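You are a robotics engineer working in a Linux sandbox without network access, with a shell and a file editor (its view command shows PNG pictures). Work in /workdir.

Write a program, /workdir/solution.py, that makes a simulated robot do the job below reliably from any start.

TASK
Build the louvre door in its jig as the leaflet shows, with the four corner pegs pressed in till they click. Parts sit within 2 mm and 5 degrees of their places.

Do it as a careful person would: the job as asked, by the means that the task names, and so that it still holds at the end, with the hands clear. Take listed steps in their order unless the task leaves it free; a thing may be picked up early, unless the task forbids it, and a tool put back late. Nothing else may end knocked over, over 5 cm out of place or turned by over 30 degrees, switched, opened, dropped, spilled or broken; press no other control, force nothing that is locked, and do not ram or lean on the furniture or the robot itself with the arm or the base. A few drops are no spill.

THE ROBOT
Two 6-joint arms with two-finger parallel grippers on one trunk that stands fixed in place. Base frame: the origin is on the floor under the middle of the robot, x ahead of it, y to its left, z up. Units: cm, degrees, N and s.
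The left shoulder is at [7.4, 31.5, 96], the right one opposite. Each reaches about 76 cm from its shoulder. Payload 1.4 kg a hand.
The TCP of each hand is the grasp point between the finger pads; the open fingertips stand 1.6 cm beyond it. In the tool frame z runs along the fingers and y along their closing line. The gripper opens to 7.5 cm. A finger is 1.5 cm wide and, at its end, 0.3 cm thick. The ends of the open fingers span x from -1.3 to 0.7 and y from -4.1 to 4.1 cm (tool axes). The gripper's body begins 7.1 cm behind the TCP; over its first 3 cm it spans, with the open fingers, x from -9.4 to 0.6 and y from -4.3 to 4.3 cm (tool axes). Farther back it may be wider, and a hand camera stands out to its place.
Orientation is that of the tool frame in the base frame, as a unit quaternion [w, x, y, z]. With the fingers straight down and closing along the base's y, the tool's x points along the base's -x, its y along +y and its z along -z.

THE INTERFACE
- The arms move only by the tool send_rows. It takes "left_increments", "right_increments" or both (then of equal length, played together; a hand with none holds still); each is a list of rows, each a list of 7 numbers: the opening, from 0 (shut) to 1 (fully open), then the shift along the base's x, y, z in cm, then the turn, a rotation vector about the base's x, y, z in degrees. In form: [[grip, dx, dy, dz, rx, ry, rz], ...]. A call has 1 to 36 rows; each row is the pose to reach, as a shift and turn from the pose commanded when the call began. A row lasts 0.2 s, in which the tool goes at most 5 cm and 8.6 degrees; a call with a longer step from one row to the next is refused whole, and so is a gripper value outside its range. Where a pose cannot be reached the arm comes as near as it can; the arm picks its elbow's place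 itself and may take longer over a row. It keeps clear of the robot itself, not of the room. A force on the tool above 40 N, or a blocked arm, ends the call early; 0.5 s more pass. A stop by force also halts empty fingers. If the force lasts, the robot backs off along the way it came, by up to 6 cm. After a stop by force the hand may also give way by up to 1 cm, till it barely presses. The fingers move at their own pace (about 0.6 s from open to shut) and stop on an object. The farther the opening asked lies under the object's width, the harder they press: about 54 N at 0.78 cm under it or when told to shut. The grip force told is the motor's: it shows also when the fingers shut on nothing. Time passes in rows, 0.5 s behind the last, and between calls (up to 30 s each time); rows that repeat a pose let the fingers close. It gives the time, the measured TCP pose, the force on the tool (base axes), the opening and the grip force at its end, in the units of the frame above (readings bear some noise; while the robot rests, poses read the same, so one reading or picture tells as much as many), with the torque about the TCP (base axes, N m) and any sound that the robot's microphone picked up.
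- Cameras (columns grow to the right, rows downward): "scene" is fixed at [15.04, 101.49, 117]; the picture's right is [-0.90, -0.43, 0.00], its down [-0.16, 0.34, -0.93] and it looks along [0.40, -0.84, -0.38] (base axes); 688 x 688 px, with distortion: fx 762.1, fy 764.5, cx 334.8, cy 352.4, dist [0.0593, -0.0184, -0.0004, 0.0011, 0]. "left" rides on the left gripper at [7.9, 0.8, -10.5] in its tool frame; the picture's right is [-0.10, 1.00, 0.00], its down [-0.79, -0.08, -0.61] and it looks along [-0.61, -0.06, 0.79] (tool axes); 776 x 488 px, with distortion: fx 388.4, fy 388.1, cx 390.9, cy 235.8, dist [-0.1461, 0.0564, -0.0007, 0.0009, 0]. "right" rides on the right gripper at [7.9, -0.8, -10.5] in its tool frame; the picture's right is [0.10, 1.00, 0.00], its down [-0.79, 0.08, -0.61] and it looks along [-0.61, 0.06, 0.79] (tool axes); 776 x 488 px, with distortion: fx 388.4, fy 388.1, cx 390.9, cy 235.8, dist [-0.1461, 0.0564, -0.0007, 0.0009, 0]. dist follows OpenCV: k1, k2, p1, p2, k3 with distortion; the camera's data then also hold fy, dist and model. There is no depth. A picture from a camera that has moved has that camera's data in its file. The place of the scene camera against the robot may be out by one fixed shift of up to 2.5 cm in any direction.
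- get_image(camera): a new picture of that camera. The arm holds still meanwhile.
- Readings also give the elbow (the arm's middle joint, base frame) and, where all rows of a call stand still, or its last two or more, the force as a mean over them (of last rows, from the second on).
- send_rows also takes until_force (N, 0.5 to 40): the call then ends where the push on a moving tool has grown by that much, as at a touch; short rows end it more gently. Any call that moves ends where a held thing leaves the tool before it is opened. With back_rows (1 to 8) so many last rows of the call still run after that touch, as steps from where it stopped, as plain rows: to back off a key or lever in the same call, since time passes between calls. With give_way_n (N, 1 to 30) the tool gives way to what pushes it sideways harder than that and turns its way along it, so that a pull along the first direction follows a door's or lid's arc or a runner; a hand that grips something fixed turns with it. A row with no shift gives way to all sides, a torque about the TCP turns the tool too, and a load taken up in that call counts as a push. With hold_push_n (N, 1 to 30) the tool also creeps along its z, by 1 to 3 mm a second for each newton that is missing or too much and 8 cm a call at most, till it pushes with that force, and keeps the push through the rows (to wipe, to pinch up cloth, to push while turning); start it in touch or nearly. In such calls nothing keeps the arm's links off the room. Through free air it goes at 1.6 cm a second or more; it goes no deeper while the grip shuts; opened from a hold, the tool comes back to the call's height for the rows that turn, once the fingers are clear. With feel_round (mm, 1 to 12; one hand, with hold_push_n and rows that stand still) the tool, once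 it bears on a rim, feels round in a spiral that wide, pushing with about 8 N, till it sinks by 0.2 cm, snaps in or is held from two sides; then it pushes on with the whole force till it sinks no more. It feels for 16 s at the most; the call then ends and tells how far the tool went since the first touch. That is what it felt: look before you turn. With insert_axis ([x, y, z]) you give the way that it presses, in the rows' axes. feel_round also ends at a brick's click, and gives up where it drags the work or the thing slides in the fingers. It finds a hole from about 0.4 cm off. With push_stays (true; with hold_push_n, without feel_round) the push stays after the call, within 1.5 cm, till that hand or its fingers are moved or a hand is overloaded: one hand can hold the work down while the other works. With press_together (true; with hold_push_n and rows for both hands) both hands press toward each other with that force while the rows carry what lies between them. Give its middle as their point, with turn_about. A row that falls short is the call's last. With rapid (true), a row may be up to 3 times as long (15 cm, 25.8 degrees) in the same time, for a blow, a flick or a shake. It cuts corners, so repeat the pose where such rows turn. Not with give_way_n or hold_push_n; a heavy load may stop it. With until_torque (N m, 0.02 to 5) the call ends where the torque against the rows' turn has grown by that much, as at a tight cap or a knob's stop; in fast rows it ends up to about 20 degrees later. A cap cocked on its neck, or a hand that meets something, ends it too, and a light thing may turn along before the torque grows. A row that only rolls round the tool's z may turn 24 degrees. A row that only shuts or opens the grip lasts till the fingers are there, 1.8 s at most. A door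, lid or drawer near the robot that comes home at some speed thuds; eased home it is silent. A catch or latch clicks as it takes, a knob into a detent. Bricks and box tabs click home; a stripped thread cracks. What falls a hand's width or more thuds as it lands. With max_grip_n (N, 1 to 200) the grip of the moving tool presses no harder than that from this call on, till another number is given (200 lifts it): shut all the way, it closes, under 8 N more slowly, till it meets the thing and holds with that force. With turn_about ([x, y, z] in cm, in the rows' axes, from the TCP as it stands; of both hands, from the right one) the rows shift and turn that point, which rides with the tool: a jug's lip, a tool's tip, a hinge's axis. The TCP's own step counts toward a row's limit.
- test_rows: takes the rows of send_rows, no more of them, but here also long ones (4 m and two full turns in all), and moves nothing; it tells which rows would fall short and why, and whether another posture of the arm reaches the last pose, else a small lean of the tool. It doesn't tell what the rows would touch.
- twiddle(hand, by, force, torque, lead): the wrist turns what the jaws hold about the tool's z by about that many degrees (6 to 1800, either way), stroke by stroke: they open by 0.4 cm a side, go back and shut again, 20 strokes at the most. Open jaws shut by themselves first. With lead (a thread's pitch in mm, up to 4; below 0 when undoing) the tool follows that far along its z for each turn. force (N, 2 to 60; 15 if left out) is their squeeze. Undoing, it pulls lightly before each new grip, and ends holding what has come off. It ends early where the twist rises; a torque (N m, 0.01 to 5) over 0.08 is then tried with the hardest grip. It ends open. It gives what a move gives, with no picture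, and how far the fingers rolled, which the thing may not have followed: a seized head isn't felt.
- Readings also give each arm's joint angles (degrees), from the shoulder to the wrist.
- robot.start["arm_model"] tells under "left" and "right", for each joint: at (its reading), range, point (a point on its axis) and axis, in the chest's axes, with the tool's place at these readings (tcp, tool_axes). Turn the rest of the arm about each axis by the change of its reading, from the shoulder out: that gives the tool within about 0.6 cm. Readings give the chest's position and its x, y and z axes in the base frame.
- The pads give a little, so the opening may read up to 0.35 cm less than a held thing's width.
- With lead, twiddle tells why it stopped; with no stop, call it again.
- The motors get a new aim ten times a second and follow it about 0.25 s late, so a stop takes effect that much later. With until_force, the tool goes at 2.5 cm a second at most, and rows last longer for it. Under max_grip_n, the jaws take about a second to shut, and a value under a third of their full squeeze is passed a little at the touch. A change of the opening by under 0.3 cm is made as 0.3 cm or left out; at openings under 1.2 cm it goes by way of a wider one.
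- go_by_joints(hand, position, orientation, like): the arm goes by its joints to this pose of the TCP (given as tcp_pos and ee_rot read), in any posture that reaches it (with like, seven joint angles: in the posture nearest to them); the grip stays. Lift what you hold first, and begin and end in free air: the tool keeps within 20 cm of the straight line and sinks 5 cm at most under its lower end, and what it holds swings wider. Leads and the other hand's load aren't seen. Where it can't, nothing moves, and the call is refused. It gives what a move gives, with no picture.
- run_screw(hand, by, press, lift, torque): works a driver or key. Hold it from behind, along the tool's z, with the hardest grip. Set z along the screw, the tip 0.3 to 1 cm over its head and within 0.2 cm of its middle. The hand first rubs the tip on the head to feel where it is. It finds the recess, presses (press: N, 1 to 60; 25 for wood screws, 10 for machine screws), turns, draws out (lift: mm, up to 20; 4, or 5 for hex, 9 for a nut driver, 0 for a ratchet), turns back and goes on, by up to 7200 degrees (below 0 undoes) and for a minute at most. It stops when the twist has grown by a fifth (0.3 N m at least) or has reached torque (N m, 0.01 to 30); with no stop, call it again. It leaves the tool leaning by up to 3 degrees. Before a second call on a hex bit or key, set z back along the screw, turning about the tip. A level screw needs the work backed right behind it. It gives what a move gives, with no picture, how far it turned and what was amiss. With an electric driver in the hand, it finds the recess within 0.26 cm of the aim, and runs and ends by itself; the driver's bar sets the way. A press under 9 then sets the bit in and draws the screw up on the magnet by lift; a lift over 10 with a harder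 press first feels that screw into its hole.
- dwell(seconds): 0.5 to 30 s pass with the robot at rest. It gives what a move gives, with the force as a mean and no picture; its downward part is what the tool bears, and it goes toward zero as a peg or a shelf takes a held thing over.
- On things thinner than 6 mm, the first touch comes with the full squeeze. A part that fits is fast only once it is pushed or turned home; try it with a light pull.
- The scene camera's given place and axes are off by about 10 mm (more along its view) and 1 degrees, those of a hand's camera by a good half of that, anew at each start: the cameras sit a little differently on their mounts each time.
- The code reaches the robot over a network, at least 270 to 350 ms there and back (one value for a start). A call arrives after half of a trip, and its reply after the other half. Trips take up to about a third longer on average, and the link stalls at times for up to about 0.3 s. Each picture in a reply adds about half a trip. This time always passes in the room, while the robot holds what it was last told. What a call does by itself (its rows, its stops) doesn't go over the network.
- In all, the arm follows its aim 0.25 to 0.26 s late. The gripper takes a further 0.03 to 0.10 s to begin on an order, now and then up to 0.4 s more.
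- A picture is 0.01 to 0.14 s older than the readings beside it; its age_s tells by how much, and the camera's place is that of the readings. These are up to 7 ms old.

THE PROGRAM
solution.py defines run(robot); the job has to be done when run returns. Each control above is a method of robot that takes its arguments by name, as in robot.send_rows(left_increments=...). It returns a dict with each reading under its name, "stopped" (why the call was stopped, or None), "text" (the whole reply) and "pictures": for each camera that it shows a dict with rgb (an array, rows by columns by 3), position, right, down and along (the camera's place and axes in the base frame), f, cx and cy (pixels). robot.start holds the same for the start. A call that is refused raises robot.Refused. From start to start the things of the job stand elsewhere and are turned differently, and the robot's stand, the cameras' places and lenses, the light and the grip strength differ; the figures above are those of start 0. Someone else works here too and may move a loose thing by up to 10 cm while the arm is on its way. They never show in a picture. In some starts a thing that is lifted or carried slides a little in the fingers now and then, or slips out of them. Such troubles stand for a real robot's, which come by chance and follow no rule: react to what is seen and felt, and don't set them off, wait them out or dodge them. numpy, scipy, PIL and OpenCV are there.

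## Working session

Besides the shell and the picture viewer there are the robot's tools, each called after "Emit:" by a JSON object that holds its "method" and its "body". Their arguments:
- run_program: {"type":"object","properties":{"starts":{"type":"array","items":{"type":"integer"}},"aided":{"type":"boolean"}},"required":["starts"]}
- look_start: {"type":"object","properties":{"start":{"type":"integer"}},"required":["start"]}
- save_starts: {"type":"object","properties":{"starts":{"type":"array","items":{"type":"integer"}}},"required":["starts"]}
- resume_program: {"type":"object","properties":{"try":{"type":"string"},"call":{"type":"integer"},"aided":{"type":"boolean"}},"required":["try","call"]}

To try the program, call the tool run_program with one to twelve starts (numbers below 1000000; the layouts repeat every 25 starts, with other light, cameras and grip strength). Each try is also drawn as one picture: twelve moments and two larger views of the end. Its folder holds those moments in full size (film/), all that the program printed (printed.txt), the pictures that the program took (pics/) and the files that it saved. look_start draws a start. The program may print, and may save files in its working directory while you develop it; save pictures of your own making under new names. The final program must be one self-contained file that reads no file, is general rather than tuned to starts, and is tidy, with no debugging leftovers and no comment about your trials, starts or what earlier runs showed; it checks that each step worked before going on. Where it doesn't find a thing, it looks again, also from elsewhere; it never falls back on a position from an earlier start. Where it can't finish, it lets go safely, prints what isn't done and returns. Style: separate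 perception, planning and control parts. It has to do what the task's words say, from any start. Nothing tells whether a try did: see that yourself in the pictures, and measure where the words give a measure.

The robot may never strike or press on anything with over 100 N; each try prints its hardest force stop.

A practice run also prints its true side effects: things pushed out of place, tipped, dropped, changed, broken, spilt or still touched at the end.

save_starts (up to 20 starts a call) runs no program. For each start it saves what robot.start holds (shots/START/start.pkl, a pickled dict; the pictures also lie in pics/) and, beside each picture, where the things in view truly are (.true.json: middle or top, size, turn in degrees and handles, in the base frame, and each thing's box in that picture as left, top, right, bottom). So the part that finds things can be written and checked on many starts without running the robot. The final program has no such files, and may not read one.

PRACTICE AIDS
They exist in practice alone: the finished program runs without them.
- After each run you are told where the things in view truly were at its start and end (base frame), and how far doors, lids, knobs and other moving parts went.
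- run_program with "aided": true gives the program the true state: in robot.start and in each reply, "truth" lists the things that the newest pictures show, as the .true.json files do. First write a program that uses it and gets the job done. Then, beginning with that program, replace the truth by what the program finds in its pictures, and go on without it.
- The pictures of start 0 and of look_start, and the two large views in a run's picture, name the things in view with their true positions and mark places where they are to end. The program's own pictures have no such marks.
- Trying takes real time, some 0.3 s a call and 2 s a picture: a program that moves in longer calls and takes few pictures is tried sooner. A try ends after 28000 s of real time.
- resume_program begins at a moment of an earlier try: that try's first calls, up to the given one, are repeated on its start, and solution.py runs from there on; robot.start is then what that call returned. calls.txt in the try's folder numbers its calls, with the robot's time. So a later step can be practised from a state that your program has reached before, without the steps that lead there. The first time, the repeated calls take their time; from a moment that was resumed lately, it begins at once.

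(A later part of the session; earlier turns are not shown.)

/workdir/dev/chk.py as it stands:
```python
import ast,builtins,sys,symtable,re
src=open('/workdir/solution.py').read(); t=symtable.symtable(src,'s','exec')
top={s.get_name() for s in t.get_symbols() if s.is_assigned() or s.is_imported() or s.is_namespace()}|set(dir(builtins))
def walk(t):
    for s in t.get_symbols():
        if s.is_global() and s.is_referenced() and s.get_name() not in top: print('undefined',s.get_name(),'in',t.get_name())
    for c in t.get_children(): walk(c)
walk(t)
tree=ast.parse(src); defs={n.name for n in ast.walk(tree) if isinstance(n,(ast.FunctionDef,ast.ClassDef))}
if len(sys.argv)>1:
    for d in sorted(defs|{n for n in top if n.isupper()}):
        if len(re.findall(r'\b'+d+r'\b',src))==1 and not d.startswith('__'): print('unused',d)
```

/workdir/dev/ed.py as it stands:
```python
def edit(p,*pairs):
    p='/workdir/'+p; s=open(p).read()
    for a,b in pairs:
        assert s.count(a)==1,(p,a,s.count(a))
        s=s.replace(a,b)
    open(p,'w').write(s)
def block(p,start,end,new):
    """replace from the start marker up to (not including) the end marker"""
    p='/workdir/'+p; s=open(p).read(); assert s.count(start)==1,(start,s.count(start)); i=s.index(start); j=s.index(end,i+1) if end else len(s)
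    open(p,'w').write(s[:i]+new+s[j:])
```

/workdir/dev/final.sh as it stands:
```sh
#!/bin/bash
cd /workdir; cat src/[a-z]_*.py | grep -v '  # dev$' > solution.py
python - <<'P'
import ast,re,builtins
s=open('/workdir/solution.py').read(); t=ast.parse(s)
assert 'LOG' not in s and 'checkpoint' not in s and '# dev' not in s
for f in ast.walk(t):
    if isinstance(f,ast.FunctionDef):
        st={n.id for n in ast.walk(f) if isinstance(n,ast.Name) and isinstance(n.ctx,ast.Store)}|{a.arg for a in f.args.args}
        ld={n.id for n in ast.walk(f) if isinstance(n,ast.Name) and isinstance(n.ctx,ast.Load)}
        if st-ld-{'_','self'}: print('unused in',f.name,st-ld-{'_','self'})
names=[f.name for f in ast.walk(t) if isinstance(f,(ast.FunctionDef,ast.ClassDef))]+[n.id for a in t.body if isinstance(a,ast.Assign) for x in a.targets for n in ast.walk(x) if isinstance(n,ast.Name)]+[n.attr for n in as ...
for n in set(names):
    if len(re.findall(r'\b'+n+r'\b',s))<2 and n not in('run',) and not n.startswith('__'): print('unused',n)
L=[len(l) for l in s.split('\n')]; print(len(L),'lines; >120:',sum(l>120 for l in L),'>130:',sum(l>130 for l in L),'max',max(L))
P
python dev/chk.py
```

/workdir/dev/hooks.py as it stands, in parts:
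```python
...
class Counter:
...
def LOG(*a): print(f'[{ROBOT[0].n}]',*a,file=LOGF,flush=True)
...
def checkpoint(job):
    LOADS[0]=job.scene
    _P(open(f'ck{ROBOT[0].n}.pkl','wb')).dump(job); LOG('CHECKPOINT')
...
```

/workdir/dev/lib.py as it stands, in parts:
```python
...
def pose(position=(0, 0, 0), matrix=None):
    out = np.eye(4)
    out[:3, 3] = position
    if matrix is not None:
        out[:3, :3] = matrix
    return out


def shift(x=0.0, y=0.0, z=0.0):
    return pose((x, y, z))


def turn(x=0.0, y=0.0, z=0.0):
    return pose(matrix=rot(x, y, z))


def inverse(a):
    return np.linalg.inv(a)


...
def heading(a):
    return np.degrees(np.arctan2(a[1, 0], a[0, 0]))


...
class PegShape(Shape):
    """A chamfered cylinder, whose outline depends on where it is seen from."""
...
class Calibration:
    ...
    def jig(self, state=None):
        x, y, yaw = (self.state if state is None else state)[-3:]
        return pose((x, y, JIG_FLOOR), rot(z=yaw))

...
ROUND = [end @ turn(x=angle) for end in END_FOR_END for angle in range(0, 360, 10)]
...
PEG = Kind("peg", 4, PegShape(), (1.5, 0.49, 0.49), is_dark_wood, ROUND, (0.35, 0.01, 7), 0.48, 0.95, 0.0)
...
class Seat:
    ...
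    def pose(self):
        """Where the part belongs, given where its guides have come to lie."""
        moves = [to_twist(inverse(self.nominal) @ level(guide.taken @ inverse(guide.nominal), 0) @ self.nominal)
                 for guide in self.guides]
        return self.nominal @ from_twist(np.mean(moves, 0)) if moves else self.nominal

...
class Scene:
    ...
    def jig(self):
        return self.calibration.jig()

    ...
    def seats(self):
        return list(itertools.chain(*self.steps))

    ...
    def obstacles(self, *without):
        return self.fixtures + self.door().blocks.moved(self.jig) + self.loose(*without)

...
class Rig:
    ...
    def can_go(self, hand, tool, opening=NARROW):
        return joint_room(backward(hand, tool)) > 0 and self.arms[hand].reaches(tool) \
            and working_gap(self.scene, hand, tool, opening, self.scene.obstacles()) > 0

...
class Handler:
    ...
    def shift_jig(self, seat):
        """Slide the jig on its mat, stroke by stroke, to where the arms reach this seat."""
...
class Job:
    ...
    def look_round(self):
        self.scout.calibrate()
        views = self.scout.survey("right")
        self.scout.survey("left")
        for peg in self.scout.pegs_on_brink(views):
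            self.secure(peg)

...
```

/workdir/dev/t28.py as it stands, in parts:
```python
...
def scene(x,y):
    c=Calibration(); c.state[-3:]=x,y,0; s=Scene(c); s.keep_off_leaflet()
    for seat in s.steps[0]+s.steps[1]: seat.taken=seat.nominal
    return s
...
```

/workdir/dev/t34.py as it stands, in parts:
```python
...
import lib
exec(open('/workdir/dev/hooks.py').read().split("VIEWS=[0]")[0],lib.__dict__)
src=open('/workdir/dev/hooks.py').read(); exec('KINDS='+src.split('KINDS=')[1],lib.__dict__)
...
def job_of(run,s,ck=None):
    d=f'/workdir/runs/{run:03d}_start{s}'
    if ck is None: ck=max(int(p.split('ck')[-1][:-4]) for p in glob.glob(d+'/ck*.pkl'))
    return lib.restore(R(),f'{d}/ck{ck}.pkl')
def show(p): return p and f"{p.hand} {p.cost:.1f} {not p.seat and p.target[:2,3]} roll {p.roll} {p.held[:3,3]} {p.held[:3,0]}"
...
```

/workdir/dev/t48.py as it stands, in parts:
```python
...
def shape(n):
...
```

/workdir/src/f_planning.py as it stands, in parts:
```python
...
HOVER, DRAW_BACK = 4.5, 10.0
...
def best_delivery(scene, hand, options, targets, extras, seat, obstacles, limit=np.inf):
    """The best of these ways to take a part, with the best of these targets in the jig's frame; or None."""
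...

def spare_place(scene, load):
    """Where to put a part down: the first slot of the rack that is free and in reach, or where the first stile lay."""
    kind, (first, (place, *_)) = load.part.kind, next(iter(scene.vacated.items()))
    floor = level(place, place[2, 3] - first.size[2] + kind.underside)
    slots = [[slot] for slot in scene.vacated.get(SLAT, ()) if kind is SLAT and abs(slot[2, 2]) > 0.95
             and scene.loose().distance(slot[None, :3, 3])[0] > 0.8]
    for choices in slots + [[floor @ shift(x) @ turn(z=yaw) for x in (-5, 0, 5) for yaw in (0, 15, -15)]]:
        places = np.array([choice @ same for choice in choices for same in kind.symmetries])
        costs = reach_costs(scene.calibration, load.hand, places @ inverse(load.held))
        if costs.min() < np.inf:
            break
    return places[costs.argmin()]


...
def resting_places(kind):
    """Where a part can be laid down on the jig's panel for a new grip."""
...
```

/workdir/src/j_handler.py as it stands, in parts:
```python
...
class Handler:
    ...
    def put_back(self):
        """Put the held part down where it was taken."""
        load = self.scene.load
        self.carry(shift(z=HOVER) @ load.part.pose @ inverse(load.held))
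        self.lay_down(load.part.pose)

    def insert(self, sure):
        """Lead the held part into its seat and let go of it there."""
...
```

```bash
cd /workdir; sed -n 1,140p src/i_scout.py
```

```text
# ======================================================================================
# Control: both arms, and looking round with them
# ======================================================================================

class Rig:
    """The two arms over the bench; only one of them works at a time."""

    def __init__(self, robot):
        self.scene = Scene(Calibration())
        self.arms = {hand: Arm(robot, hand, self.scene.calibration) for hand in HANDS}
        self.busy = set(HANDS)

    def carried(self, hand):
        load = self.scene.load
        return load.points if load and load.hand == hand else None

    def can_go(self, hand, tool, opening=NARROW):
        return joint_room(backward(hand, tool)) > 0 and self.arms[hand].reaches(tool) \
            and working_gap(self.scene, hand, tool, opening, self.scene.obstacles()) > 0

    def go(self, hand, tool, opening=NARROW):
        """Bring a hand to this pose, with the other one out of the way."""
        self.park(OTHER[hand])
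        self.busy.add(hand)
        self.arms[hand].travel(tool, self.scene.obstacles(), self.carried(hand), opening)
        return self.arms[hand]

    def join(self, hand, tool, opening, others=None):
        """Bring an empty hand to this pose while the other one stays where it is."""
        other = self.arms[OTHER[hand]]
        obstacles = self.scene.obstacles() + gripper_blocks(other.width).moved(other.tool) + (others or Blocks())
        self.busy.add(hand)
        self.arms[hand].travel(tool, obstacles, None, opening)

    def park(self, hand):
        if hand in self.busy:
            tool = shift(26, 48 * SIDE[hand], 96) @ pointing(20 * SIDE[hand], 10)
            self.arms[hand].travel(tool, self.scene.obstacles(), self.carried(hand), NARROW)
            self.busy.remove(hand)

    def look_at(self, hand, target, distance, yaw, pitch=0.0, roll=0.0, unlike=()):
        """A picture of the target from about this distance and side, and from elsewhere than these other pictures."""
        arm, obstacles = self.arms[hand], self.scene.obstacles()
        for tool in viewpoints(target, distance, yaw, pitch, roll):
            eye = (tool @ arm.mount)[:3, 3]
            if tool[2, 3] > 81 and all(np.linalg.norm(view.camera[:3, 3] - eye) > 4 for view in unlike) \
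                    and self.can_go(hand, tool) and not CHEST.hide(np.array([target]), eye, slack=-1.5)[0] \
                    and clearance(tool, NARROW, obstacles, self.carried(hand)) > 2.5:
                return self.go(hand, tool).look()
        raise Trouble("no place to look from")


# How each kind of part is laid out for the job: the kinds that look alike, their rolls, the heights of their tops.
LAID_OUT = {
    "right": [(FRAME, (0,), (77.7, 76.8)), ((TRAY,), (0,), (75.9,))],
    "left": [((STRIP,), (0, 180, 40, -40), (77, 76, 75)), ((SLAT,), (0,), (77.7,))],
}
# Where to look for them: the place from the jig, the distance, yaw, pitch and roll.
STATIONS = {
    "right": ((-15, -22, 34, 0), (0, -22, 34, 0), (14, -22, 34, 0, 10), (14, -45, 34, 0, 10),
              (0, -45, 34, 0), (-15, -45, 34, 0), (0, -36, 32, 80), (0, -22, 28, 80, 10)),
    "left": ((-10, 32, 34, 0), (6, 32, 34, 0), (0, 44, 32, -80), (0, 25, 30, -80)),
}
JIG_STATIONS = ((-4, 0, 30, -25, 10, 0), (-5, 4, 27, -90, 10, -20), (4, 4, 25, -85, 20, 30), (-3, 0, 26, 10, 30, 0),
                (-8, 6, 24, 40, -5, 0))
PEG_STATIONS = ((-15, -27, 26, 0), (-4, -27, 26, 0), (7, -27, 26, 0), (17, -27, 26, 0, 10), (17, -48, 26, 0, 10),
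                (7, -48, 26, 0), (-4, -48, 26, 0), (-15, -48, 26, 0), (-14, -40, 26, 80), (-14, -24, 26, 80))


class Scout:
    """Finds things by looking round with the hands' cameras."""

    def __init__(self, rig):
        self.rig, self.scene = rig, rig.scene
        self.lost_at = {}

    def calibrate(self):
        """Find the cameras on the hands, the jig, and the errors of both arms."""
        for hand, arm in self.rig.arms.items():
            wide = (arm.robot.start["pictures"][hand], arm.width)
            self.rig.park(hand)
            arm.find_camera([wide, (arm.look().picture, arm.width)])
        self.find_jig()
        self.scene.first_jig = self.scene.jig
        for hand in ("right", "left"):
            side = SIDE[hand]
            for x, y, distance, yaw, pitch, roll in JIG_STATIONS:
                target = self.scene.jig[:3, 3] + (x, y * side, 0)
                view = self.rig.look_at(hand, target, distance, yaw * side, pitch, roll * side)
                jig = self.scene.sight_jig(view)
                if jig is None:
                    self.find_jig(hand)
                else:
                    self.scene.weigh_corners(view, jig)
        if self.scene.red_at_foot < 0:
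            self.scene.calibration.state[-1] += 180
        self.scene.first_jig = self.scene.jig

    def find_jig(self, hand=None):
        """Look for the jig from high up: with this hand where it last was, then all over the bench's middle."""
        places = [(hand, *self.scene.jig[:2, 3] - (3, 0))] if hand else []
        places += [("right", 44, 2), ("left", 40, 10), ("right", 32, -10), ("left", 52, 20), ("right", 52, -15)]
        for by, x, y in places:
            view = self.rig.look_at(by, (x, y, JIG_FLOOR), 36, -25 * SIDE[by], 5)
            if self.scene.find_jig(view, [self.scene.jig] if hand else []) is not None:
                return
        raise Trouble("the jig was not found")

    def sight_jig(self, view, least_share=0.5):
        """The jig's pose as this picture shows it; if it isn't there, it is looked for and the step begins anew."""
        jig = self.scene.sight_jig(view, least_share)
        if jig is None:
            self.find_jig(view.hand)
            raise Trouble("the jig had to be found anew")
        return jig

    def pictures(self, hand, stations):
        views = []
        for x, y, *how in stations:
            with contextlib.suppress(Trouble):
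                views.append(self.rig.look_at(hand, (x, y, 76), *how, unlike=views))
        return views

    def overview(self, hand, stations):
        """Pictures from these stations round the jig, kept off the robot's chest."""
        x0, y0 = self.scene.first_jig[:2, 3]
        return self.pictures(hand, [(max(x0 + x, 26 if abs(how[1]) < 45 else 20), y0 + y, *how)
                                    for x, y, *how in stations])

    def survey(self, hand):
        """Note the parts that lie on this hand's side of the jig; gives the pictures."""
        views = self.overview(hand, STATIONS[hand])
        for kinds, rolls, heights in LAID_OUT[hand]:
            self.scene.discover(views, kinds, rolls, heights)
        return views

    def pegs_on_brink(self, views):
        guesses = [peg for peg in self.scene.lying_pegs(views) if peg.merit > 25]
```

```bash
cd /workdir; grep -n "" runs/063_start313/log.txt | cut -c1-220 | tail -60; sed -n 140,260p src/i_scout.py
```

```text
457:[641]    above   [ -1.21   0.36  -0.6   -0.12 -15.4  -28.05]
458:[642]    station [ -0.24   0.32  -0.49  -0.1  -15.63 -27.89]
459:[643]    station [  0.26   0.56  -0.68   0.49 -15.44 -29.27]
460:[644]    station [  0.11   0.7   -0.78  -0.38  -8.7  -14.88]
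461:[645]    station [-0.73  0.35 -0.45 -0.61 -1.61 -0.59]
462:[646]    station [-0.64  0.14 -0.53 -1.92 -1.37 -1.47]
463:[647]     strained v148 n=248 s=0.92 [ 0.04 -0.22 -0.29 -0.22  0.22 -0.02]
464:[647]    DEPTH near right peg 0.64 0.82
465:[652]       either 14 0.74 16 0.94 gain 4 [ 0.15  0.01 -0.09  0.05 -3.51 -0.14]
466:[652]     held v150 n=14 s=0.74 [ 0.01 -0.01 -0.01 -0.01  0.04 -0.1 ] 
467:[652]     door v150 n=241 s=0.95 [ 0.    0.02 -0.04  0.05 -0.03  0.08]
468:[655]    above   [ -1.24   0.69   0.07  -0.02 -15.37 -27.89]
469:[656]    station [ -0.36   0.64   0.08  -0.09 -15.32 -27.98]
470:[657]    station [  0.28   0.86  -0.16   0.26 -15.52 -29.68]
471:[658]    station [  0.09   0.79  -0.51  -0.28  -7.74 -15.5 ]
472:[659]    station [-0.88  0.5  -0.14 -1.66 -0.41 -1.44]
473:[660]    station [-0.79  0.36 -0.2  -2.36 -0.72 -1.75]
474:[661]     strained v151 n=252 s=0.94 [ 0.07 -0.2  -0.3  -0.14  0.24 -0.02]
475:[661]    DEPTH near right peg 0.81 1.0
476:[663]    NOTE 663 right hand out of reach, approached as far as the arm can row 22 (row 22: the arm can't take that pose from this posture; short by 3.3 cm and 0.0 degrees) [59.44, -43.72, 81.82] [0.129, 0.505, 0.852
477:[664] TROUBLE the arm was stopped on its way
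478:[668]       either 13 0.68 16 0.89 gain 5 [ 0.13  0.01 -0.1   0.08 -2.73 -0.17]
479:[668]     held v153 n=13 s=0.68 [ 0.    0.    0.    0.01 -0.05 -0.01] 
480:[668]     door v153 n=236 s=0.94 [ 0.04 -0.02  0.01 -0.04 -0.1  -0.  ]
481:[670]    above   [ -1.3    0.12   0.08  -0.01 -15.41 -27.98]
482:[671]    station [ -0.13   0.09  -0.12  -0.15 -15.19 -27.97]
483:[672]    station [  0.31   0.19  -0.22   0.41 -15.46 -29.8 ]
484:[673]    station [ -0.05   0.17  -0.24  -0.16  -8.1  -15.23]
485:[674]    station [-0.97 -0.22  0.15 -0.97 -0.65 -1.46]
486:[675]    station [-0.96 -0.38  0.18 -1.74 -0.63 -1.67]
487:[676]     strained v154 n=273 s=0.95 [ 0.02 -0.17 -0.32 -0.19  0.17 -0.06]
488:[676]    DEPTH near right peg 0.97 1.19
489:[681]       either 13 0.68 17 0.94 gain 7 [ 0.16  0.02 -0.12  0.08 -2.89 -0.13]
490:[681]     held v156 n=17 s=0.94 [ 0.16  0.02 -0.12  0.08 -2.89 -0.13] SLID
491:[681]     door v156 n=229 s=0.94 [ 0.01  0.01 -0.03  0.02 -0.05 -0.04]
492:[683]    above   [ -1.21   0.47  -0.25  -0.05 -15.48 -27.8 ]
493:[684]    station [ -0.19   0.39  -0.25   0.05 -15.59 -27.76]
494:[685]    station [  0.41   0.56  -0.49   0.05 -16.12 -29.69]
495:[686]    station [  0.05   0.44  -0.52  -0.21  -7.73 -15.04]
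496:[687]    station [-1.95  0.4   0.43 -2.19 -2.82 -0.74]
497:[688]    station [-2.04  0.35  0.47 -2.5  -2.6  -0.7 ]
498:[689]     strained v157 n=264 s=0.96 [ 0.03 -0.2  -0.44 -0.26  0.32 -0.07]
499:[689]    DEPTH near right peg 2.01 2.32
500:[694]       either 16 0.94 16 0.94 gain 0 [ 0.13  0.01 -0.12  0.05 -0.72 -0.07]
501:[694]     held v159 n=16 s=0.94 [ 0.01  0.   -0.01  0.01 -0.02 -0.05] 
502:[694]     door v159 n=240 s=0.92 [ 0.02  0.01 -0.   -0.   -0.08 -0.01]
503:[695]    above   [ -1.24   0.7   -0.44  -0.08 -15.81 -27.98]
504:[696]    station [ -0.23   0.6   -0.43  -0.21 -15.67 -28.  ]
505:[697]    station [  0.45   0.85  -0.7   -0.09 -15.54 -29.85]
506:[698]    station [  0.28   0.89  -0.77  -0.29  -8.4  -15.36]
507:[699]    station [-1.72  0.73  0.08 -2.04 -3.19 -0.81]
508:[700]    station [-1.88  0.72  0.24 -2.34 -2.78 -0.56]
509:[701]     strained v160 n=255 s=0.96 [ 0.04 -0.24 -0.42 -0.33  0.26 -0.07]
510:[701]    DEPTH near right peg 1.87 2.16
511:[703]    NOTE 703 right hand out of reach, approached as far as the arm can row 22 (row 22: the arm can't take that pose from this posture; short by 4.0 cm and 0.0 degrees) [58.65, -43.41, 81.77] [0.108, 0.504, 0.856
512:[704] TROUBLE the arm was stopped on its way
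513:[704] FAILED the arm was stopped on its way
514:[704] CHECKPOINT
515:[705]    NOTE 705 right hand out of reach, approached as far as the arm can row 2 (row 2: the arm can't take that pose from this posture; short by 0.4 cm and 0.0 degrees) [58.74, -42.82, 81.93] [0.11, 0.503, 0.857, -
516:[714]     laid v161 None
        guesses = [peg for peg in self.scene.lying_pegs(views) if peg.merit > 25]
        if not any(map(self.scene.on_brink, guesses)):
            return []
        return list(filter(self.scene.on_brink, self.confirm("right", PEG, guesses)))

    def survey_pegs(self):
        """Pegs are small and have the bench's colour: look from low down."""
        views = self.overview("right", PEG_STATIONS)
        for self.scene.leaflet_side in LEAFLET_SIDES:
            if self.confirm("right", PEG, self.scene.lying_pegs(views)):
                break

    def confirm(self, hand, kind, guesses):
        """Look closely at the likeliest of these readings of missing parts; notes and gives those borne out."""
        scene, checked, likely, sure, found = self.scene, [], [], [], []
        for guess in scene.best_of(guesses):
            if len(sure) >= scene.missing(kind) or len(checked) >= scene.missing(kind) + 4:
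                break
            near = any(guess.overlaps(part) or np.linalg.norm((guess.pose - part.pose)[:2, 3]) < 1.5 * (kind is PEG)
                       for part in checked)
            if guess.looks and guess.merit > -8 and not near:
                across = heading(guess.pose) % 180 - 90
                stations = [(19, yaw * SIDE[hand], pitch) for yaw, pitch in ((15, -5), (-70, 15))] if kind is PEG else \
                    [(27, across + yaw, pitch) for yaw, pitch in ((25, -10), (-25, 10))]
                close = self.pictures(hand, [(*guess.pose[:2, 3], *how) for how in stations])
                checked.append(part := scene.reconsider(guess, close))
                firm = guess.share > kind.least_share + 0.11 and guess.merit > 40
                if part.share > kind.least_share + (-0.03 if firm else 0.1):
                    likely.append(part)
                if part.share > 0.72 and part.looks > 1 and not any(map(part.overlaps, sure + scene.parts)):
                    sure.append(part)
                LOG("   close", kind.name, guess.pose[:3, 3], round(guess.share, 2), round(guess.merit), "->", checked[-1].pose[:3, 3], checked[-1].pose[:3, 0], round(checked[-1].share, 2), round(checked[-1].merit), [v.number for v in close])  # dev
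        for part in scene.best_of(likely):
            scene.add(part)
            found.append(part)
        return found

    def survey_anew(self, kind):
        """Forget where the loose parts of this kind were seen, and look for them again."""
        self.scene.parts = [part for part in self.scene.parts if part.kind is not kind]
        if kind is PEG:
            self.survey_pegs()
        else:
            self.survey("left" if kind in (SLAT, STRIP) else "right")
        if kind in self.lost_at and not self.scene.known(kind):
            self.search(kind, self.lost_at[kind])

    def search(self, kind, near):
        """Look for a part of this kind round the place where it last was; it may lie in any way, on anything."""
        x, y = self.lost_at[kind] = near[:2]
        hand = HANDS[int(y < 0)]
        for stations in (((0, 0, 30, 0), (0, 0, 28, -70 * SIDE[hand], 10), (0, 0, 24, -30 * SIDE[hand], 15)),
                         ((-9, 9, 30, 0), (9, 9, 30, 0), (9, -9, 30, 0), (-9, -9, 30, 0), (0, 0, 36, 20 * SIDE[hand]))):
            views = self.pictures(hand, [(x + dx, y + dy, *how) for dx, dy, *how in stations])
            if found := self.confirm(hand, kind, self.scene.strays(views, kind)):
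                for part in found:
                    part.sought = True
                return
```

```bash
cd /workdir; grep -n "ROUND\b" src/*.py | head; cat > /tmp/e1.py <<'E'
import sys; sys.path.insert(0,'/workdir/dev')
from ed import edit
edit('src/f_planning.py',
('''def spare_place(scene, load):
    """Where to put a part down: the first slot of the rack that is free and in reach, or where the first stile lay."""
    kind, (first''','''def plan_to_panel(scene, load):
    """The best way to leave a held peg on the jig's panel, if need be with one end raised; or None."""
    dips = (0, 15, -15, 30, -30, 50, -50)
    raised = np.array([shift(z=PegShape.HALF * np.sin(np.radians(abs(dip)))) @ turn(y=dip) for dip in dips])
    targets = np.array(resting_places(PEG))[:, None, None] @ raised[:, None] @ np.array(ROUND)
    extras = np.broadcast_to(np.abs(dips)[:, None] / 5, targets.shape[:3])
    return best_delivery(scene, load.hand, [(load, load.held)], targets.reshape(-1, 4, 4), extras.ravel(), None,
                         scene.obstacles(load.part))


def spare_place(scene, load):
    """Where to put a part down.

    A peg goes on the panel and a slat into the first free slot of the rack; else it goes where the first stile lay.
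    """
    if load.part.kind is PEG and (plan := plan_to_panel(scene, load)):
        return scene.jig @ plan.target
    kind, (first'''))
edit('src/j_handler.py',
('''        """Put the held part down where it was taken."""
        load = self.scene.load
''','''        """Put the held part down where it was taken or, if the hand can't get there with it, in a spare place."""
        load = self.scene.load
        tool = load.part.pose @ inverse(load.held)
        if not all(self.rig.can_go(load.hand, shift(z=height) @ tool) for height in (HOVER / 2, HOVER)):
            load.part.pose = spare_place(self.scene, load)
'''))
E
python /tmp/e1.py; dev/build.sh; cd dev; cat > t60.py <<'E'
from t34 import *
import time
j=job_of(63,313,704); sc=j.scene; load=sc.load
print(show(load), load.part.pose[:3,3])
tool=load.part.pose@inverse(load.held)
print([j.rig.can_go(load.hand,shift(z=h)@tool) for h in (2.25,4.5)])
for sw in (0,-30,30,-60,45):
    import copy
    l=copy.copy(load); l.held=shift(z=1)@turn(y=sw)@shift(z=-1)@load.held
    t=time.time(); p=plan_to_panel(sc,l); 
    if p:
        T=sc.jig@p.target@inverse(l.held)
        print(sw,round(time.time()-t,2),round(p.cost-l.cost,1),p.target[:3,3],p.target[:3,0],'tool',T[:3,3],T[:3,2],[j.rig.can_go(load.hand,shift(z=h)@T) for h in (0,2.25,4.5,5.5)])
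    else: print(sw,None)
E
python t60.py
```

```text
src/e_parts.py:79:ROUND = [end @ turn(x=angle) for end in END_FOR_END for angle in range(0, 360, 10)]
src/e_parts.py:86:PEG = Kind("peg", 4, PegShape(), (1.5, 0.49, 0.49), is_dark_wood, ROUND, (0.35, 0.01, 7), 0.48, 0.95, 0.0)
src/f_planning.py:320:    targets = [inverse(scene.jig) @ place @ same for place in places for same in ROUND
right 12.8 False roll 0 [-1.37  0.    2.25] [-0.98 -0.01  0.18] [ 61.45 -47.71  74.71]
[np.False_, np.False_]
0 0.06 0.1 [-6.   -3.5   0.74] [0.87 0.5  0.  ] tool [35.11 -1.03 79.26] [ 0.08  0.25 -0.97] [np.True_, np.True_, np.True_, np.True_]
-30 0.05 0.2 [-6.   -3.5   0.74] [1. 0. 0.] tool [35.25 -0.19 79.22] [-0.32  0.2  -0.93] [np.True_, np.True_, np.True_, np.True_]
30 0.05 0.1 [-6.   -3.5   0.74] [0.5  0.87 0.  ] tool [35.07 -1.61 79.06] [ 0.46  0.48 -0.75] [np.True_, np.True_, np.True_, np.True_]
-60 0.25 3.2 [ 2.   -3.5   1.13] [-0.84  0.48  0.26] tool [45.52 -1.09 79.09] [ 0.47 -0.32 -0.82] [np.True_, np.True_, np.True_, np.True_]
45 0.09 0.2 [-6.    0.    0.74] [0. 1. 0.] tool [36.38  1.21 78.87] [ 0.14  0.82 -0.56] [np.True_, np.True_, np.True_, np.True_]
```

```bash
cd /workdir; cat > /tmp/e1.py <<'E'
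import sys; sys.path.insert(0,'/workdir/dev')
from ed import edit
edit('src/j_handler.py',
('''        load = self.scene.load
        tool = load.part.pose @ inverse(load.held)
        if not all(self.rig.can_go(load.hand, shift(z=height) @ tool) for height in (HOVER / 2, HOVER)):
            load.part.pose = spare_place(self.scene, load)
''','''        def in_reach(place):
            return all(self.rig.can_go(load.hand, shift(z=height) @ place @ inverse(load.held)) for height in (2.2, 3.5))

        load = self.scene.load
        if not in_reach(load.part.pose) and in_reach(spare := spare_place(self.scene, load)):
            load.part.pose = spare
'''))
E
python /tmp/e1.py; sed -i 's/return all(self.rig.can_go(load.hand, shift(z=height) @ place @ inverse(load.held)) for height in (2.2, 3.5))/return all(self.rig.can_go(load.hand, shift(z=lift) @ place @ inverse(load.held)) for lift in (2.2, 3.5))/' src/j_handler.py; dev/final.sh; grep -n "TROUBLE\|LOST" runs/063_start{293,300,299}/log.txt | cut -c1-200
```

```text
unused in edges {'eye'}
2700 lines; >120: 0 >130: 0 max 120
runs/063_start293/log.txt:57:[93] TROUBLE the jig had to be found anew
runs/063_start293/log.txt:563:[801] TROUBLE the slat 9 does not go in
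runs/063_start300/log.txt:369:[621] LOST a peg was lost [36.75 12.33 77.33]
runs/063_start300/log.txt:609:[979] TROUBLE the slat 9 does not go in
runs/063_start300/log.txt:630:[1017] TROUBLE the slat 9 does not go in
runs/063_start299/log.txt:519:[777] LOST a slat was lost [18.29 30.1  76.36]
runs/063_start299/log.txt:527:[796] TROUBLE no free way for the arm
```

Emit:
{"method": "run_program", "body": {"starts": [338,325,326,330,333,343]}}

```text
start 338: the program ran to its end; ended at 1823 s after 940 calls; force stops 0; side effects: none; picture: runs/064_start338/film.png
truly, at the start (base frame, cm): louvre jig middle [52.5, 4.0, 75.8], turned -90.0 degrees; left slotted stile middle [52.5, -15.5, 76.3], turned -90.0 degrees; lapped rail middle [52.5, -28.5, 76.3], turned 0.0 degrees; cover strip middle [53.3, 49.9, 76.0], turned -89.0 degrees; right slotted stile middle [52.5, -21.9, 76.3], turned -90.0 degrees; lapped rail middle [52.5, -34.9, 76.3], turned 0.0 degrees; cover strip middle [53.4, 44.1, 76.0], turned -89.0 degrees; louvre slat middle [39.6, 32.0, 76.4], turned -89.0 degrees; louvre slat middle [42.7, 32.0, 76.4], turned -89.0 degrees; louvre slat middle [45.8, 32.1, 76.4], turned -89.0 degrees; louvre slat middle [48.9, 32.1, 76.4], turned -89.0 degrees; louvre slat middle [52.0, 32.2, 76.4], turned -89.0 degrees; louvre slat middle [55.1, 32.2, 76.4], turned -89.0 degrees; louvre slat middle [58.2, 32.3, 76.4], turned -89.0 degrees; louvre slat middle [61.3, 32.3, 76.4], turned -89.0 degrees; louvre slat middle [64.4, 32.4, 76.4], turned -89.0 degrees
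truly, at the end (base frame, cm): louvre jig middle [43.6, 3.7, 75.7], turned -93.0 degrees; left slotted stile middle [44.0, 13.4, 77.9], turned -93.0 degrees; lapped rail middle [56.2, 3.2, 78.0], turned 87.0 degrees; cover strip middle [43.1, -5.9, 79.3], turned -93.0 degrees; right slotted stile middle [43.1, -5.9, 77.9], turned -93.0 degrees; lapped rail middle [30.9, 4.3, 77.8], turned 87.0 degrees; cover strip middle [44.0, 13.4, 79.4], turned -93.0 degrees; louvre slat middle [34.5, 4.1, 78.0], turned 87.0 degrees; louvre slat middle [52.5, 3.4, 78.1], turned 87.0 degrees; louvre slat middle [50.5, 3.4, 78.1], turned 87.0 degrees; louvre slat middle [48.5, 3.5, 78.1], turned 87.0 degrees; louvre slat middle [46.5, 3.6, 78.1], turned 87.0 degrees; louvre slat middle [44.5, 3.7, 78.1], turned 87.0 degrees; louvre slat middle [42.5, 3.8, 78.1], turned -93.0 degrees; louvre slat middle [40.5, 3.9, 78.0], turned -93.0 degrees; louvre slat middle [38.5, 4.0, 78.0], turned 87.0 degrees
The louvre door is built.

start 325: the program ran to its end; ended at 229 s after 81 calls; force stops 0; side effects: none; picture: runs/064_start325/film.png
truly, at the start (base frame, cm): louvre jig middle [48.6, 13.2, 75.8], turned 93.0 degrees; left slotted stile middle [52.5, -5.5, 76.3], turned -90.0 degrees; lapped rail middle [52.5, -18.5, 76.3], turned 0.0 degrees; cover strip middle [50.2, 60.4, 76.0], turned -88.0 degrees; right slotted stile middle [52.5, -11.9, 76.3], turned -90.0 degrees; lapped rail middle [52.5, -24.9, 76.3], turned 0.0 degrees; cover strip middle [50.4, 54.6, 76.0], turned -88.0 degrees; louvre slat middle [36.8, 42.2, 76.4], turned -88.0 degrees; louvre slat middle [39.9, 42.3, 76.4], turned -88.0 degrees; louvre slat middle [43.0, 42.5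, 76.4], turned -88.0 degrees; louvre slat middle [46.1, 42.6, 76.4], turned -88.0 degrees; louvre slat middle [49.2, 42.7, 76.4], turned -88.0 degrees; louvre slat middle [52.3, 42.8, 76.4], turned -88.0 degrees; louvre slat middle [55.4, 42.9, 76.4], turned -88.0 degrees; louvre slat middle [58.5, 43.0, 76.4], turned -88.0 degrees; louvre slat middle [61.6, 43.1, 76.4], turned -88.0 degrees
truly, at the end (base frame, cm): louvre jig middle [41.9, 19.5, 75.7], turned 96.0 degrees; left slotted stile middle [52.5, -5.5, 76.3], turned -90.0 degrees; lapped rail middle [52.5, -18.5, 76.3], turned 0.0 degrees; cover strip middle [49.9, 60.8, 76.0], turned -88.0 degrees; right slotted stile middle [52.5, -11.9, 76.3], turned -90.0 degrees; lapped rail middle [52.5, -24.9, 76.3], turned 0.0 degrees; cover strip middle [50.2, 55.0, 76.0], turned -88.0 degrees; louvre slat middle [36.7, 42.6, 76.4], turned -88.0 degrees; louvre slat middle [39.8, 42.7, 76.4], turned -88.0 degrees; louvre slat middle [42.9, 42.8, 76.4], turned -88.0 degrees; louvre slat middle [46.0, 42.9, 76.4], turned -88.0 degrees; louvre slat middle [49.1, 43.1, 76.4], turned -88.0 degrees; louvre slat middle [52.2, 43.2, 76.4], turned -88.0 degrees; louvre slat middle [55.3, 43.3, 76.4], turned -88.0 degrees; louvre slat middle [58.4, 43.4, 76.4], turned -88.0 degrees; louvre slat middle [61.5, 43.5, 76.4], turned -88.0 degrees
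Stopped: the jig cannot be turned round.
Not done: left stile, right stile, far rail, near rail, far left peg, far right peg, near left peg, near right peg, slat 10, slat 1, slat 2, slat 3, slat 4, slat 5, slat 6, slat 7, slat 8, slat 9, left cover strip, right cover strip

start 326: the program ran to its end; ended at 1841 s after 930 calls; force stops 1, the hardest at 40 N; side effects: none; picture: runs/064_start326/film.png
truly, at the start (base frame, cm): louvre jig middle [42.5, 14.0, 75.8], turned -90.0 degrees; left slotted stile middle [41.6, -4.7, 76.3], turned -87.0 degrees; lapped rail middle [39.5, -17.2, 76.3], turned -175.0 degrees; cover strip middle [48.2, 61.1, 75.7], turned 99.0 degrees; right slotted stile middle [41.9, -11.1, 76.3], turned -87.0 degrees; lapped rail middle [42.7, -24.0, 76.3], turned 3.0 degrees; cover strip middle [41.0, 53.3, 76.0], turned -92.0 degrees; louvre slat middle [26.7, 41.9, 76.4], turned -92.0 degrees; louvre slat middle [29.8, 41.8, 76.4], turned -92.0 degrees; louvre slat middle [32.9, 41.7, 76.4], turned -92.0 degrees; louvre slat middle [36.0, 41.6, 76.4], turned -92.0 degrees; louvre slat middle [39.1, 41.5, 76.4], turned -92.0 degrees; louvre slat middle [42.1, 41.4, 76.4], turned -92.0 degrees; louvre slat middle [45.2, 41.2, 76.4], turned -92.0 degrees; louvre slat middle [48.3, 41.1, 76.4], turned -92.0 degrees; louvre slat middle [51.4, 41.0, 76.4], turned -92.0 degrees
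truly, at the end (base frame, cm): louvre jig middle [41.2, 14.4, 75.8], turned -88.0 degrees; left slotted stile middle [41.0, 24.1, 78.0], turned -88.0 degrees; lapped rail middle [54.0, 14.7, 78.0], turned 92.0 degrees; cover strip middle [41.5, 4.7, 79.4], turned -89.0 degrees; right slotted stile middle [41.5, 4.7, 78.0], turned -89.0 degrees; lapped rail middle [28.6, 14.0, 78.0], turned 92.0 degrees; cover strip middle [41.0, 24.1, 79.4], turned -88.0 degrees; louvre slat middle [32.3, 14.2, 78.2], turned 92.0 degrees; louvre slat middle [50.2, 14.7, 78.2], turned 92.0 degrees; louvre slat middle [48.3, 14.6, 78.2], turned 92.0 degrees; louvre slat middle [46.2, 14.6, 78.2], turned 92.0 degrees; louvre slat middle [44.3, 14.5, 78.2], turned 92.0 degrees; louvre slat middle [42.3, 14.5, 78.2], turned 92.0 degrees; louvre slat middle [40.3, 14.4, 78.2], turned 92.0 degrees; louvre slat middle [38.3, 14.4, 78.2], turned 92.0 degrees; louvre slat middle [36.3, 14.3, 78.2], turned 92.0 degrees
The louvre door is built.

start 330: the program ran to its end; ended at 2004 s after 982 calls; force stops 0; side effects: none; picture: runs/064_start330/film.png
truly, at the start (base frame, cm): louvre jig middle [47.5, -1.0, 75.8], turned -90.0 degrees; left slotted stile middle [47.5, -20.5, 76.3], turned -90.0 degrees; lapped rail middle [47.5, -33.5, 76.3], turned 0.0 degrees; cover strip middle [45.1, 41.4, 76.0], turned -89.0 degrees; right slotted stile middle [47.5, -26.9, 76.3], turned -90.0 degrees; lapped rail middle [47.5, -39.9, 76.3], turned 0.0 degrees; cover strip middle [45.2, 35.6, 76.0], turned -89.0 degrees; louvre slat middle [31.4, 23.6, 76.4], turned -89.0 degrees; louvre slat middle [34.5, 23.6, 76.4], turned -89.0 degrees; louvre slat middle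 [37.6, 23.6, 76.4], turned -89.0 degrees; louvre slat middle [40.7, 23.7, 76.4], turned -89.0 degrees; louvre slat middle [43.8, 23.7, 76.4], turned -89.0 degrees; louvre slat middle [46.9, 23.7, 76.4], turned -89.0 degrees; louvre slat middle [50.0, 23.8, 76.4], turned -89.0 degrees; louvre slat middle [53.1, 23.8, 76.4], turned -89.0 degrees; louvre slat middle [56.2, 23.8, 76.4], turned -89.0 degrees
truly, at the end (base frame, cm): louvre jig middle [40.9, 0.1, 75.8], turned -87.0 degrees; left slotted stile middle [40.4, 9.9, 78.0], turned -87.0 degrees; lapped rail middle [53.6, 0.9, 78.0], turned -87.0 degrees; cover strip middle [41.5, -9.5, 79.4], turned -87.0 degrees; right slotted stile middle [41.5, -9.5, 78.0], turned -87.0 degrees; lapped rail middle [28.2, -0.5, 78.0], turned 93.0 degrees; cover strip middle [40.3, 9.9, 79.4], turned -87.0 degrees; louvre slat middle [31.9, -0.3, 78.2], turned -87.0 degrees; louvre slat middle [49.9, 0.7, 78.2], turned -87.0 degrees; louvre slat middle [47.9, 0.6, 78.2], turned -87.0 degrees; louvre slat middle [45.9, 0.4, 78.2], turned -87.0 degrees; louvre slat middle [43.9, 0.4, 78.2], turned -87.0 degrees; louvre slat middle [41.9, 0.3, 78.2], turned -87.0 degrees; louvre slat middle [39.9, 0.2, 78.2], turned -87.0 degrees; louvre slat middle [37.9, 0.0, 78.2], turned -87.0 degrees; louvre slat middle [35.9, -0.1, 78.2], turned 93.0 degrees
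The louvre door is built.

start 333: the program ran to its end; ended at 1579 s after 783 calls; force stops 0; side effects: none; picture: runs/064_start333/film.png
truly, at the start (base frame, cm): louvre jig middle [32.5, 14.0, 75.8], turned -90.0 degrees; left slotted stile middle [32.2, -4.8, 76.3], turned -90.0 degrees; lapped rail middle [32.3, -17.8, 76.3], turned 0.0 degrees; cover strip middle [21.7, 61.1, 74.9], turned -81.0 degrees; right slotted stile middle [32.2, -11.2, 76.3], turned -90.0 degrees; lapped rail middle [32.3, -24.2, 76.3], turned 0.0 degrees; cover strip middle [31.1, 53.0, 76.0], turned -82.0 degrees; louvre slat middle [18.8, 39.3, 76.4], turned -82.0 degrees; louvre slat middle [21.9, 39.8, 76.4], turned -82.0 degrees; louvre slat middle [25.0, 40.2, 76.4], turned -82.0 degrees; louvre slat middle [28.1, 40.6, 76.4], turned -82.0 degrees; louvre slat middle [31.1, 41.0, 76.4], turned -82.0 degrees; louvre slat middle [34.2, 41.4, 76.4], turned -82.0 degrees; louvre slat middle [37.3, 41.8, 76.4], turned -82.0 degrees; louvre slat middle [40.3, 42.2, 76.4], turned -82.0 degrees; louvre slat middle [43.4, 42.6, 76.4], turned -82.0 degrees
truly, at the end (base frame, cm): louvre jig middle [40.2, 14.1, 75.8], turned -93.0 degrees; left slotted stile middle [40.8, 23.8, 78.0], turned -93.0 degrees; lapped rail middle [27.5, 14.8, 78.0], turned 87.0 degrees; cover strip middle [21.7, 61.1, 74.9], turned -81.0 degrees; right slotted stile middle [39.6, 4.4, 78.0], turned -93.0 degrees; lapped rail middle [52.8, 13.3, 78.0], turned -93.0 degrees; cover strip middle [31.1, 53.0, 76.0], turned -82.0 degrees; louvre slat middle [18.8, 39.3, 76.4], turned -82.0 degrees; louvre slat middle [21.9, 39.8, 76.4], turned -82.0 degrees; louvre slat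 middle [31.2, 14.6, 78.2], turned 87.0 degrees; louvre slat middle [49.1, 13.5, 78.2], turned 87.0 degrees; louvre slat middle [47.1, 13.6, 78.2], turned 87.0 degrees; louvre slat middle [45.2, 13.7, 78.2], turned 87.0 degrees; louvre slat middle [43.2, 14.0, 78.2], turned 87.0 degrees; louvre slat middle [41.2, 14.0, 78.2], turned 87.0 degrees; louvre slat middle [39.2, 14.1, 78.2], turned 87.0 degrees
Stopped: there is no slat that can be taken.
Not done: slat 8, slat 9, left cover strip, right cover strip

start 343: the program ran to its end; ended at 1655 s after 916 calls; force stops 0; side effects: none; picture: runs/064_start343/film.png
truly, at the start (base frame, cm): louvre jig middle [52.5, -1.0, 75.8], turned -90.0 degrees; left slotted stile middle [52.5, -21.5, 76.3], turned -89.0 degrees; lapped rail middle [52.8, -34.5, 76.3], turned 1.0 degrees; cover strip middle [52.5, 42.8, 76.0], turned -95.0 degrees; right slotted stile middle [52.6, -27.9, 76.3], turned -89.0 degrees; lapped rail middle [52.9, -40.9, 76.3], turned 1.0 degrees; cover strip middle [52.0, 37.0, 76.0], turned -95.0 degrees; louvre slat middle [37.0, 26.4, 76.4], turned -95.0 degrees; louvre slat middle [40.1, 26.1, 76.4], turned -95.0 degrees; louvre slat middle [43.2, 25.8, 76.4], turned -95.0 degrees; louvre slat middle [46.3, 25.6, 76.4], turned -95.0 degrees; louvre slat middle [49.4, 25.3, 76.4], turned -95.0 degrees; louvre slat middle [52.5, 25.0, 76.4], turned -95.0 degrees; louvre slat middle [55.5, 24.8, 76.4], turned -95.0 degrees; louvre slat middle [58.6, 24.5, 76.4], turned -95.0 degrees; louvre slat middle [61.7, 24.2, 76.4], turned -95.0 degrees
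truly, at the end (base frame, cm): louvre jig middle [43.7, -1.7, 75.7], turned -93.0 degrees; left slotted stile middle [44.3, 8.0, 77.9], turned -93.0 degrees; lapped rail middle [56.4, -2.4, 78.0], turned 87.0 degrees; cover strip middle [43.2, -11.4, 79.3], turned -93.0 degrees; right slotted stile middle [43.2, -11.4, 77.9], turned -93.0 degrees; lapped rail middle [31.0, -0.9, 77.8], turned 87.0 degrees; cover strip middle [44.2, 8.0, 79.4], turned -93.0 degrees; louvre slat middle [34.7, -1.2, 78.0], turned -93.0 degrees; louvre slat middle [52.7, -2.1, 78.1], turned -93.0 degrees; louvre slat middle [50.7, -2.0, 78.1], turned -93.0 degrees; louvre slat middle [48.7, -1.9, 78.1], turned -93.0 degrees; louvre slat middle [46.7, -1.8, 78.1], turned -93.0 degrees; louvre slat middle [44.7, -1.7, 78.1], turned -93.0 degrees; louvre slat middle [42.7, -1.6, 78.1], turned -93.0 degrees; louvre slat middle [40.7, -1.5, 78.0], turned -93.0 degrees; louvre slat middle [38.7, -1.4, 78.0], turned 87.0 degrees
The louvre door is built.
```

```bash
cd /workdir; cp solution.py dev/final_064.py; cat dev/x8.py; cat dev/build.sh; tail -22 runs/064_start325/calls.txt | cut -c1-160; ls -d runs/*_start{200,225,250,275,300,208,233,258,283,217,242,267,292} 2>/dev/null
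```

```text
def run(robot):
    robot=Counter(robot); job=Job(robot)
    try: job.look_round(); job.build()
    except Trouble as t: LOG('FAILED',t); print('FAILED',t)
    checkpoint(job); job.finish()
#!/bin/bash
# usage: build.sh [extra files appended]
cd /workdir; (cat src/[a-z]_*.py; echo 'def LOG(*a): pass') > dev/lib.py; cat dev/lib.py "$@" > solution.py
60 166.3 s send_rows
61 167.8 s send_rows
62 169.1 s send_rows
63 170.5 s send_rows
64 172.0 s send_rows
65 173.4 s send_rows
66 174.9 s send_rows
67 176.3 s send_rows
68 177.8 s send_rows
69 179.2 s send_rows
70 180.6 s send_rows
71 182.1 s send_rows
72 183.3 s send_rows
73 184.8 s send_rows
74 186.0 s send_rows
75 187.6 s send_rows
76 190.0 s send_rows
77 191.2 s send_rows
78 193.1 s send_rows
79 196.2 s send_rows
80 196.5 s get_image
81 229.3 s send_rows
runs/048_start208
runs/049_start217
runs/049_start233
runs/057_start242
runs/057_start250
runs/058_start258
runs/058_start275
runs/059_start275
runs/063_start292
runs/063_start300
```

View /workdir/runs/064_start325/film.png

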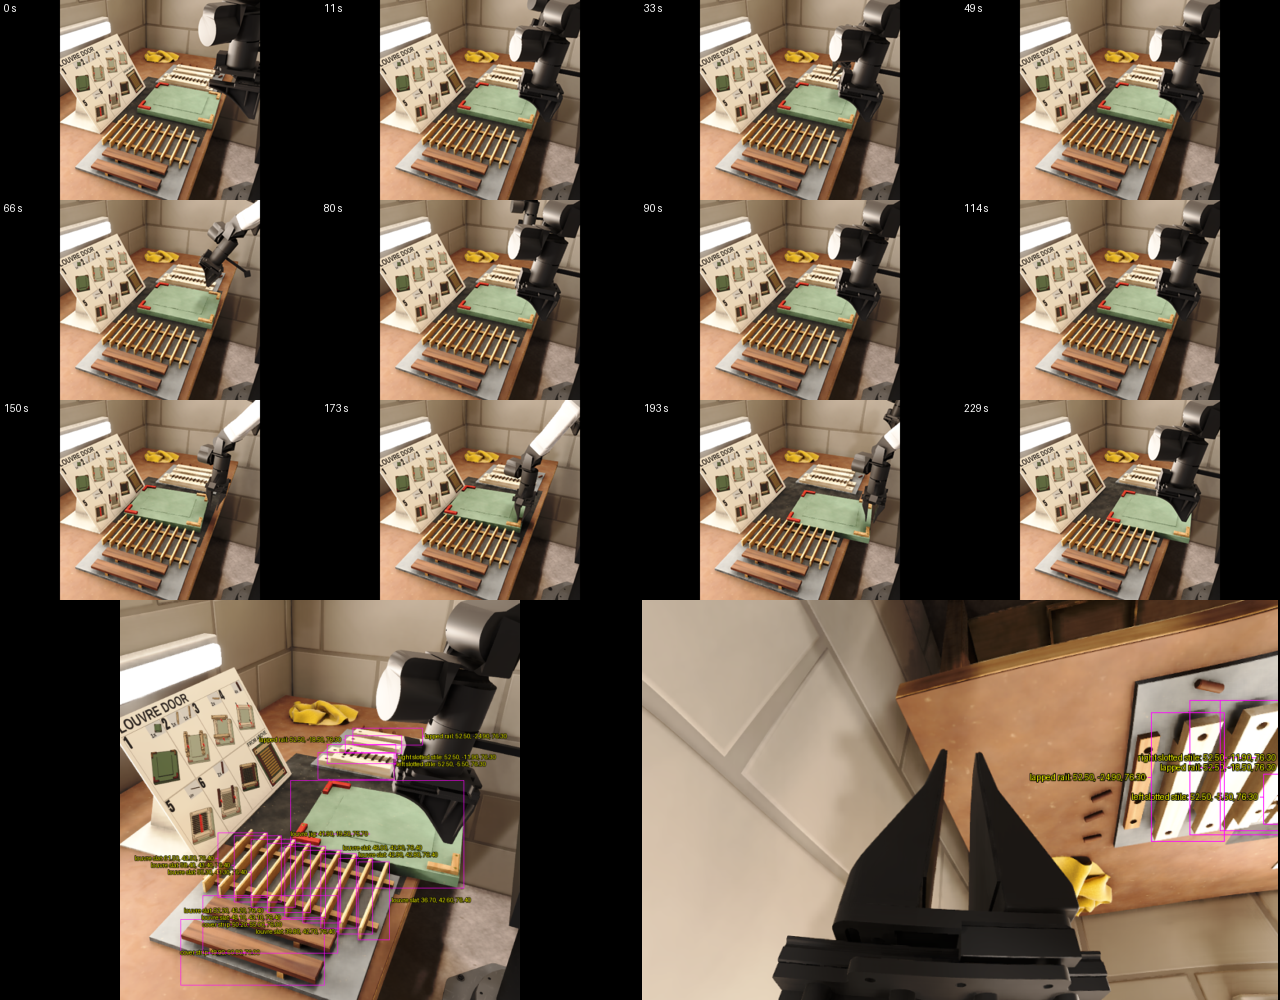

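```bash
cd /workdir; cat > dev/x20.py <<'E'
def run(robot):
    robot=Counter(robot); job=Job(robot)
    try:
        job.look_round(); checkpoint(job)
        if abs(heading(job.scene.jig))>45: job.handler.shift_jig(job.scene.seats[0])
    except Trouble as t: LOG('FAILED',t); print('FAILED',t)
    checkpoint(job)
E
dev/build.sh dev/hooks.py dev/x20.py; python dev/chk.py; ls runs/064_start325/pics | tail -8; sed -n 48,62p runs/064_start325/calls.txt; grep -n "jig\|turn" runs/063_start300/log.txt | head -30 | cut -c1-180
```

```text
071_left.json
071_left.png
073_left.json
073_left.png
076_left.json
076_left.png
100_left.json
100_left.png
48 118.1 s send_rows
49 118.4 s get_image
50 122.5 s send_rows
51 122.8 s get_image
52 125.3 s send_rows
53 125.6 s get_image
54 150.3 s send_rows
55 150.6 s get_image
56 155.9 s send_rows
57 156.2 s get_image
58 164.2 s send_rows
59 164.5 s get_image
60 166.3 s send_rows
61 167.8 s send_rows
62 169.1 s send_rows
1:[6]     find jig [(231, 0.75, [48.4, 11.6]), (97, 0.41, [51.9, -18.0]), (63, 0.52, [16.4, 10.6]), (151, 0.43, [44.1, 13.5]), (76, 0.37, [53.3, -19.8])]
30:[53]    jig [48.52 14.4 ] -176.0 miss 8.7
44:[75]     find jig [(213, 0.88, [40.2, 15.5]), (34, 0.35, [35.9, 41.7]), (63, 0.43, [50.1, 47.5]), (213, 0.88, [40.2, 15.5])]
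45:[75]    jig [40.17 15.51] -173.1 miss 1.0
51:[89]     find jig [(213, 0.86, [40.4, 15.9]), (46, 0.51, [36.1, 47.0]), (114, 0.48, [51.7, -13.1]), (213, 0.86, [40.4, 15.9])]
52:[89]    turn -96 [41.  16.9] 1.3 [-12.3  -12.19] [ 0.67 10.24] [array([-0.98, -0.98]), array([-0.98, -0.87])]
53:[89]    turn -96 [40.  16.9] 1.4 [-12.3  -12.19] [0.67 5.59] [array([-0.98, -0.98]), array([-0.98, -0.87])]
54:[89]    turn -96 [39.  16.9] 1.5 [-12.3  -12.19] [0.67 3.42] [array([-0.98, -0.98]), array([-0.98, -0.87])]
57:[103]    turned left 1.28 [ 0.38  1.22  0.06 -2.48  1.28  0.76] [-2.5, -0.7, 3.3]
58:[104]    turned right 1.3 [ 0.68  1.45 -0.44 -2.38  2.95  1.25] [-7.7, -4.3, 5.0]
59:[112]     find jig [(216, 0.89, [37.5, 16.3]), (85, 0.5, [52.4, 50.3]), (40, 0.5, [10.5, 15.0]), (217, 0.89, [37.5, 16.3])]
60:[112]    jig [37.44 16.24] -96.6 miss 2.8
69:[128]     find jig [(212, 0.91, [38.5, 16.6]), (69, 0.5, [50.8, 50.6]), (88, 0.35, [44.0, -12.9]), (212, 0.91, [38.5, 16.6])]
70:[128]    turn -13 [39.  16.4] 1.6 [-15.19   9.3 ] [0.   6.89] [array([-1., -1.]), array([-0.98, -0.87])]
71:[128]    turn -20 [41.  17.4] 1.4 [-15.19   9.3 ] [0.   4.97] [array([-1., -1.]), array([-0.98, -0.87])]
72:[128]    turn -20 [39.  17.9] 1.6 [-15.19   9.3 ] [0.   2.45] [array([-1., -1.]), array([-0.98, -0.87])]
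75:[143]    turned left 1.3 [ 0.41  1.15  0.17 -2.17  0.5   0.96] [-2.9, 1.8, 4.2]
76:[144]    turned right 1.3 [ 0.84  1.39 -0.54 -2.34  2.83  2.  ] [-2.6, 0.5, 3.9]
77:[152]     find jig [(177, 0.86, [37.4, 17.4]), (177, 0.86, [37.4, 17.4]), (70, 0.43, [50.3, 47.7]), (177, 0.86, [37.4, 17.4])]
78:[152]    jig [37.31 17.4 ] -21.4 miss 8.8
90:[172]     find jig [(184, 0.81, [40.8, 16.7]), (59, 0.37, [50.3, 47.0]), (41, 0.44, [33.8, 46.9]), (185, 0.81, [40.8, 16.7])]
91:[172]    jig [40.77 16.7 ] -8.6 miss 2.9
100:[191]     find jig [(188, 0.81, [39.9, 15.8]), (68, 0.45, [50.2, 47.3]), (30, 0.45, [7.6, 17.2]), (186, 0.81, [39.9, 15.8])]
300:[511]    jig [39.7  16.05] -4.0 miss 4.2
317:[536]     find jig [(475, 0.92, [43.0, 15.4]), (136, 0.25, [50.3, -12.4]), (248, 0.58, [37.1, 15.8]), (475, 0.92, [43.0, 15.4])]
```

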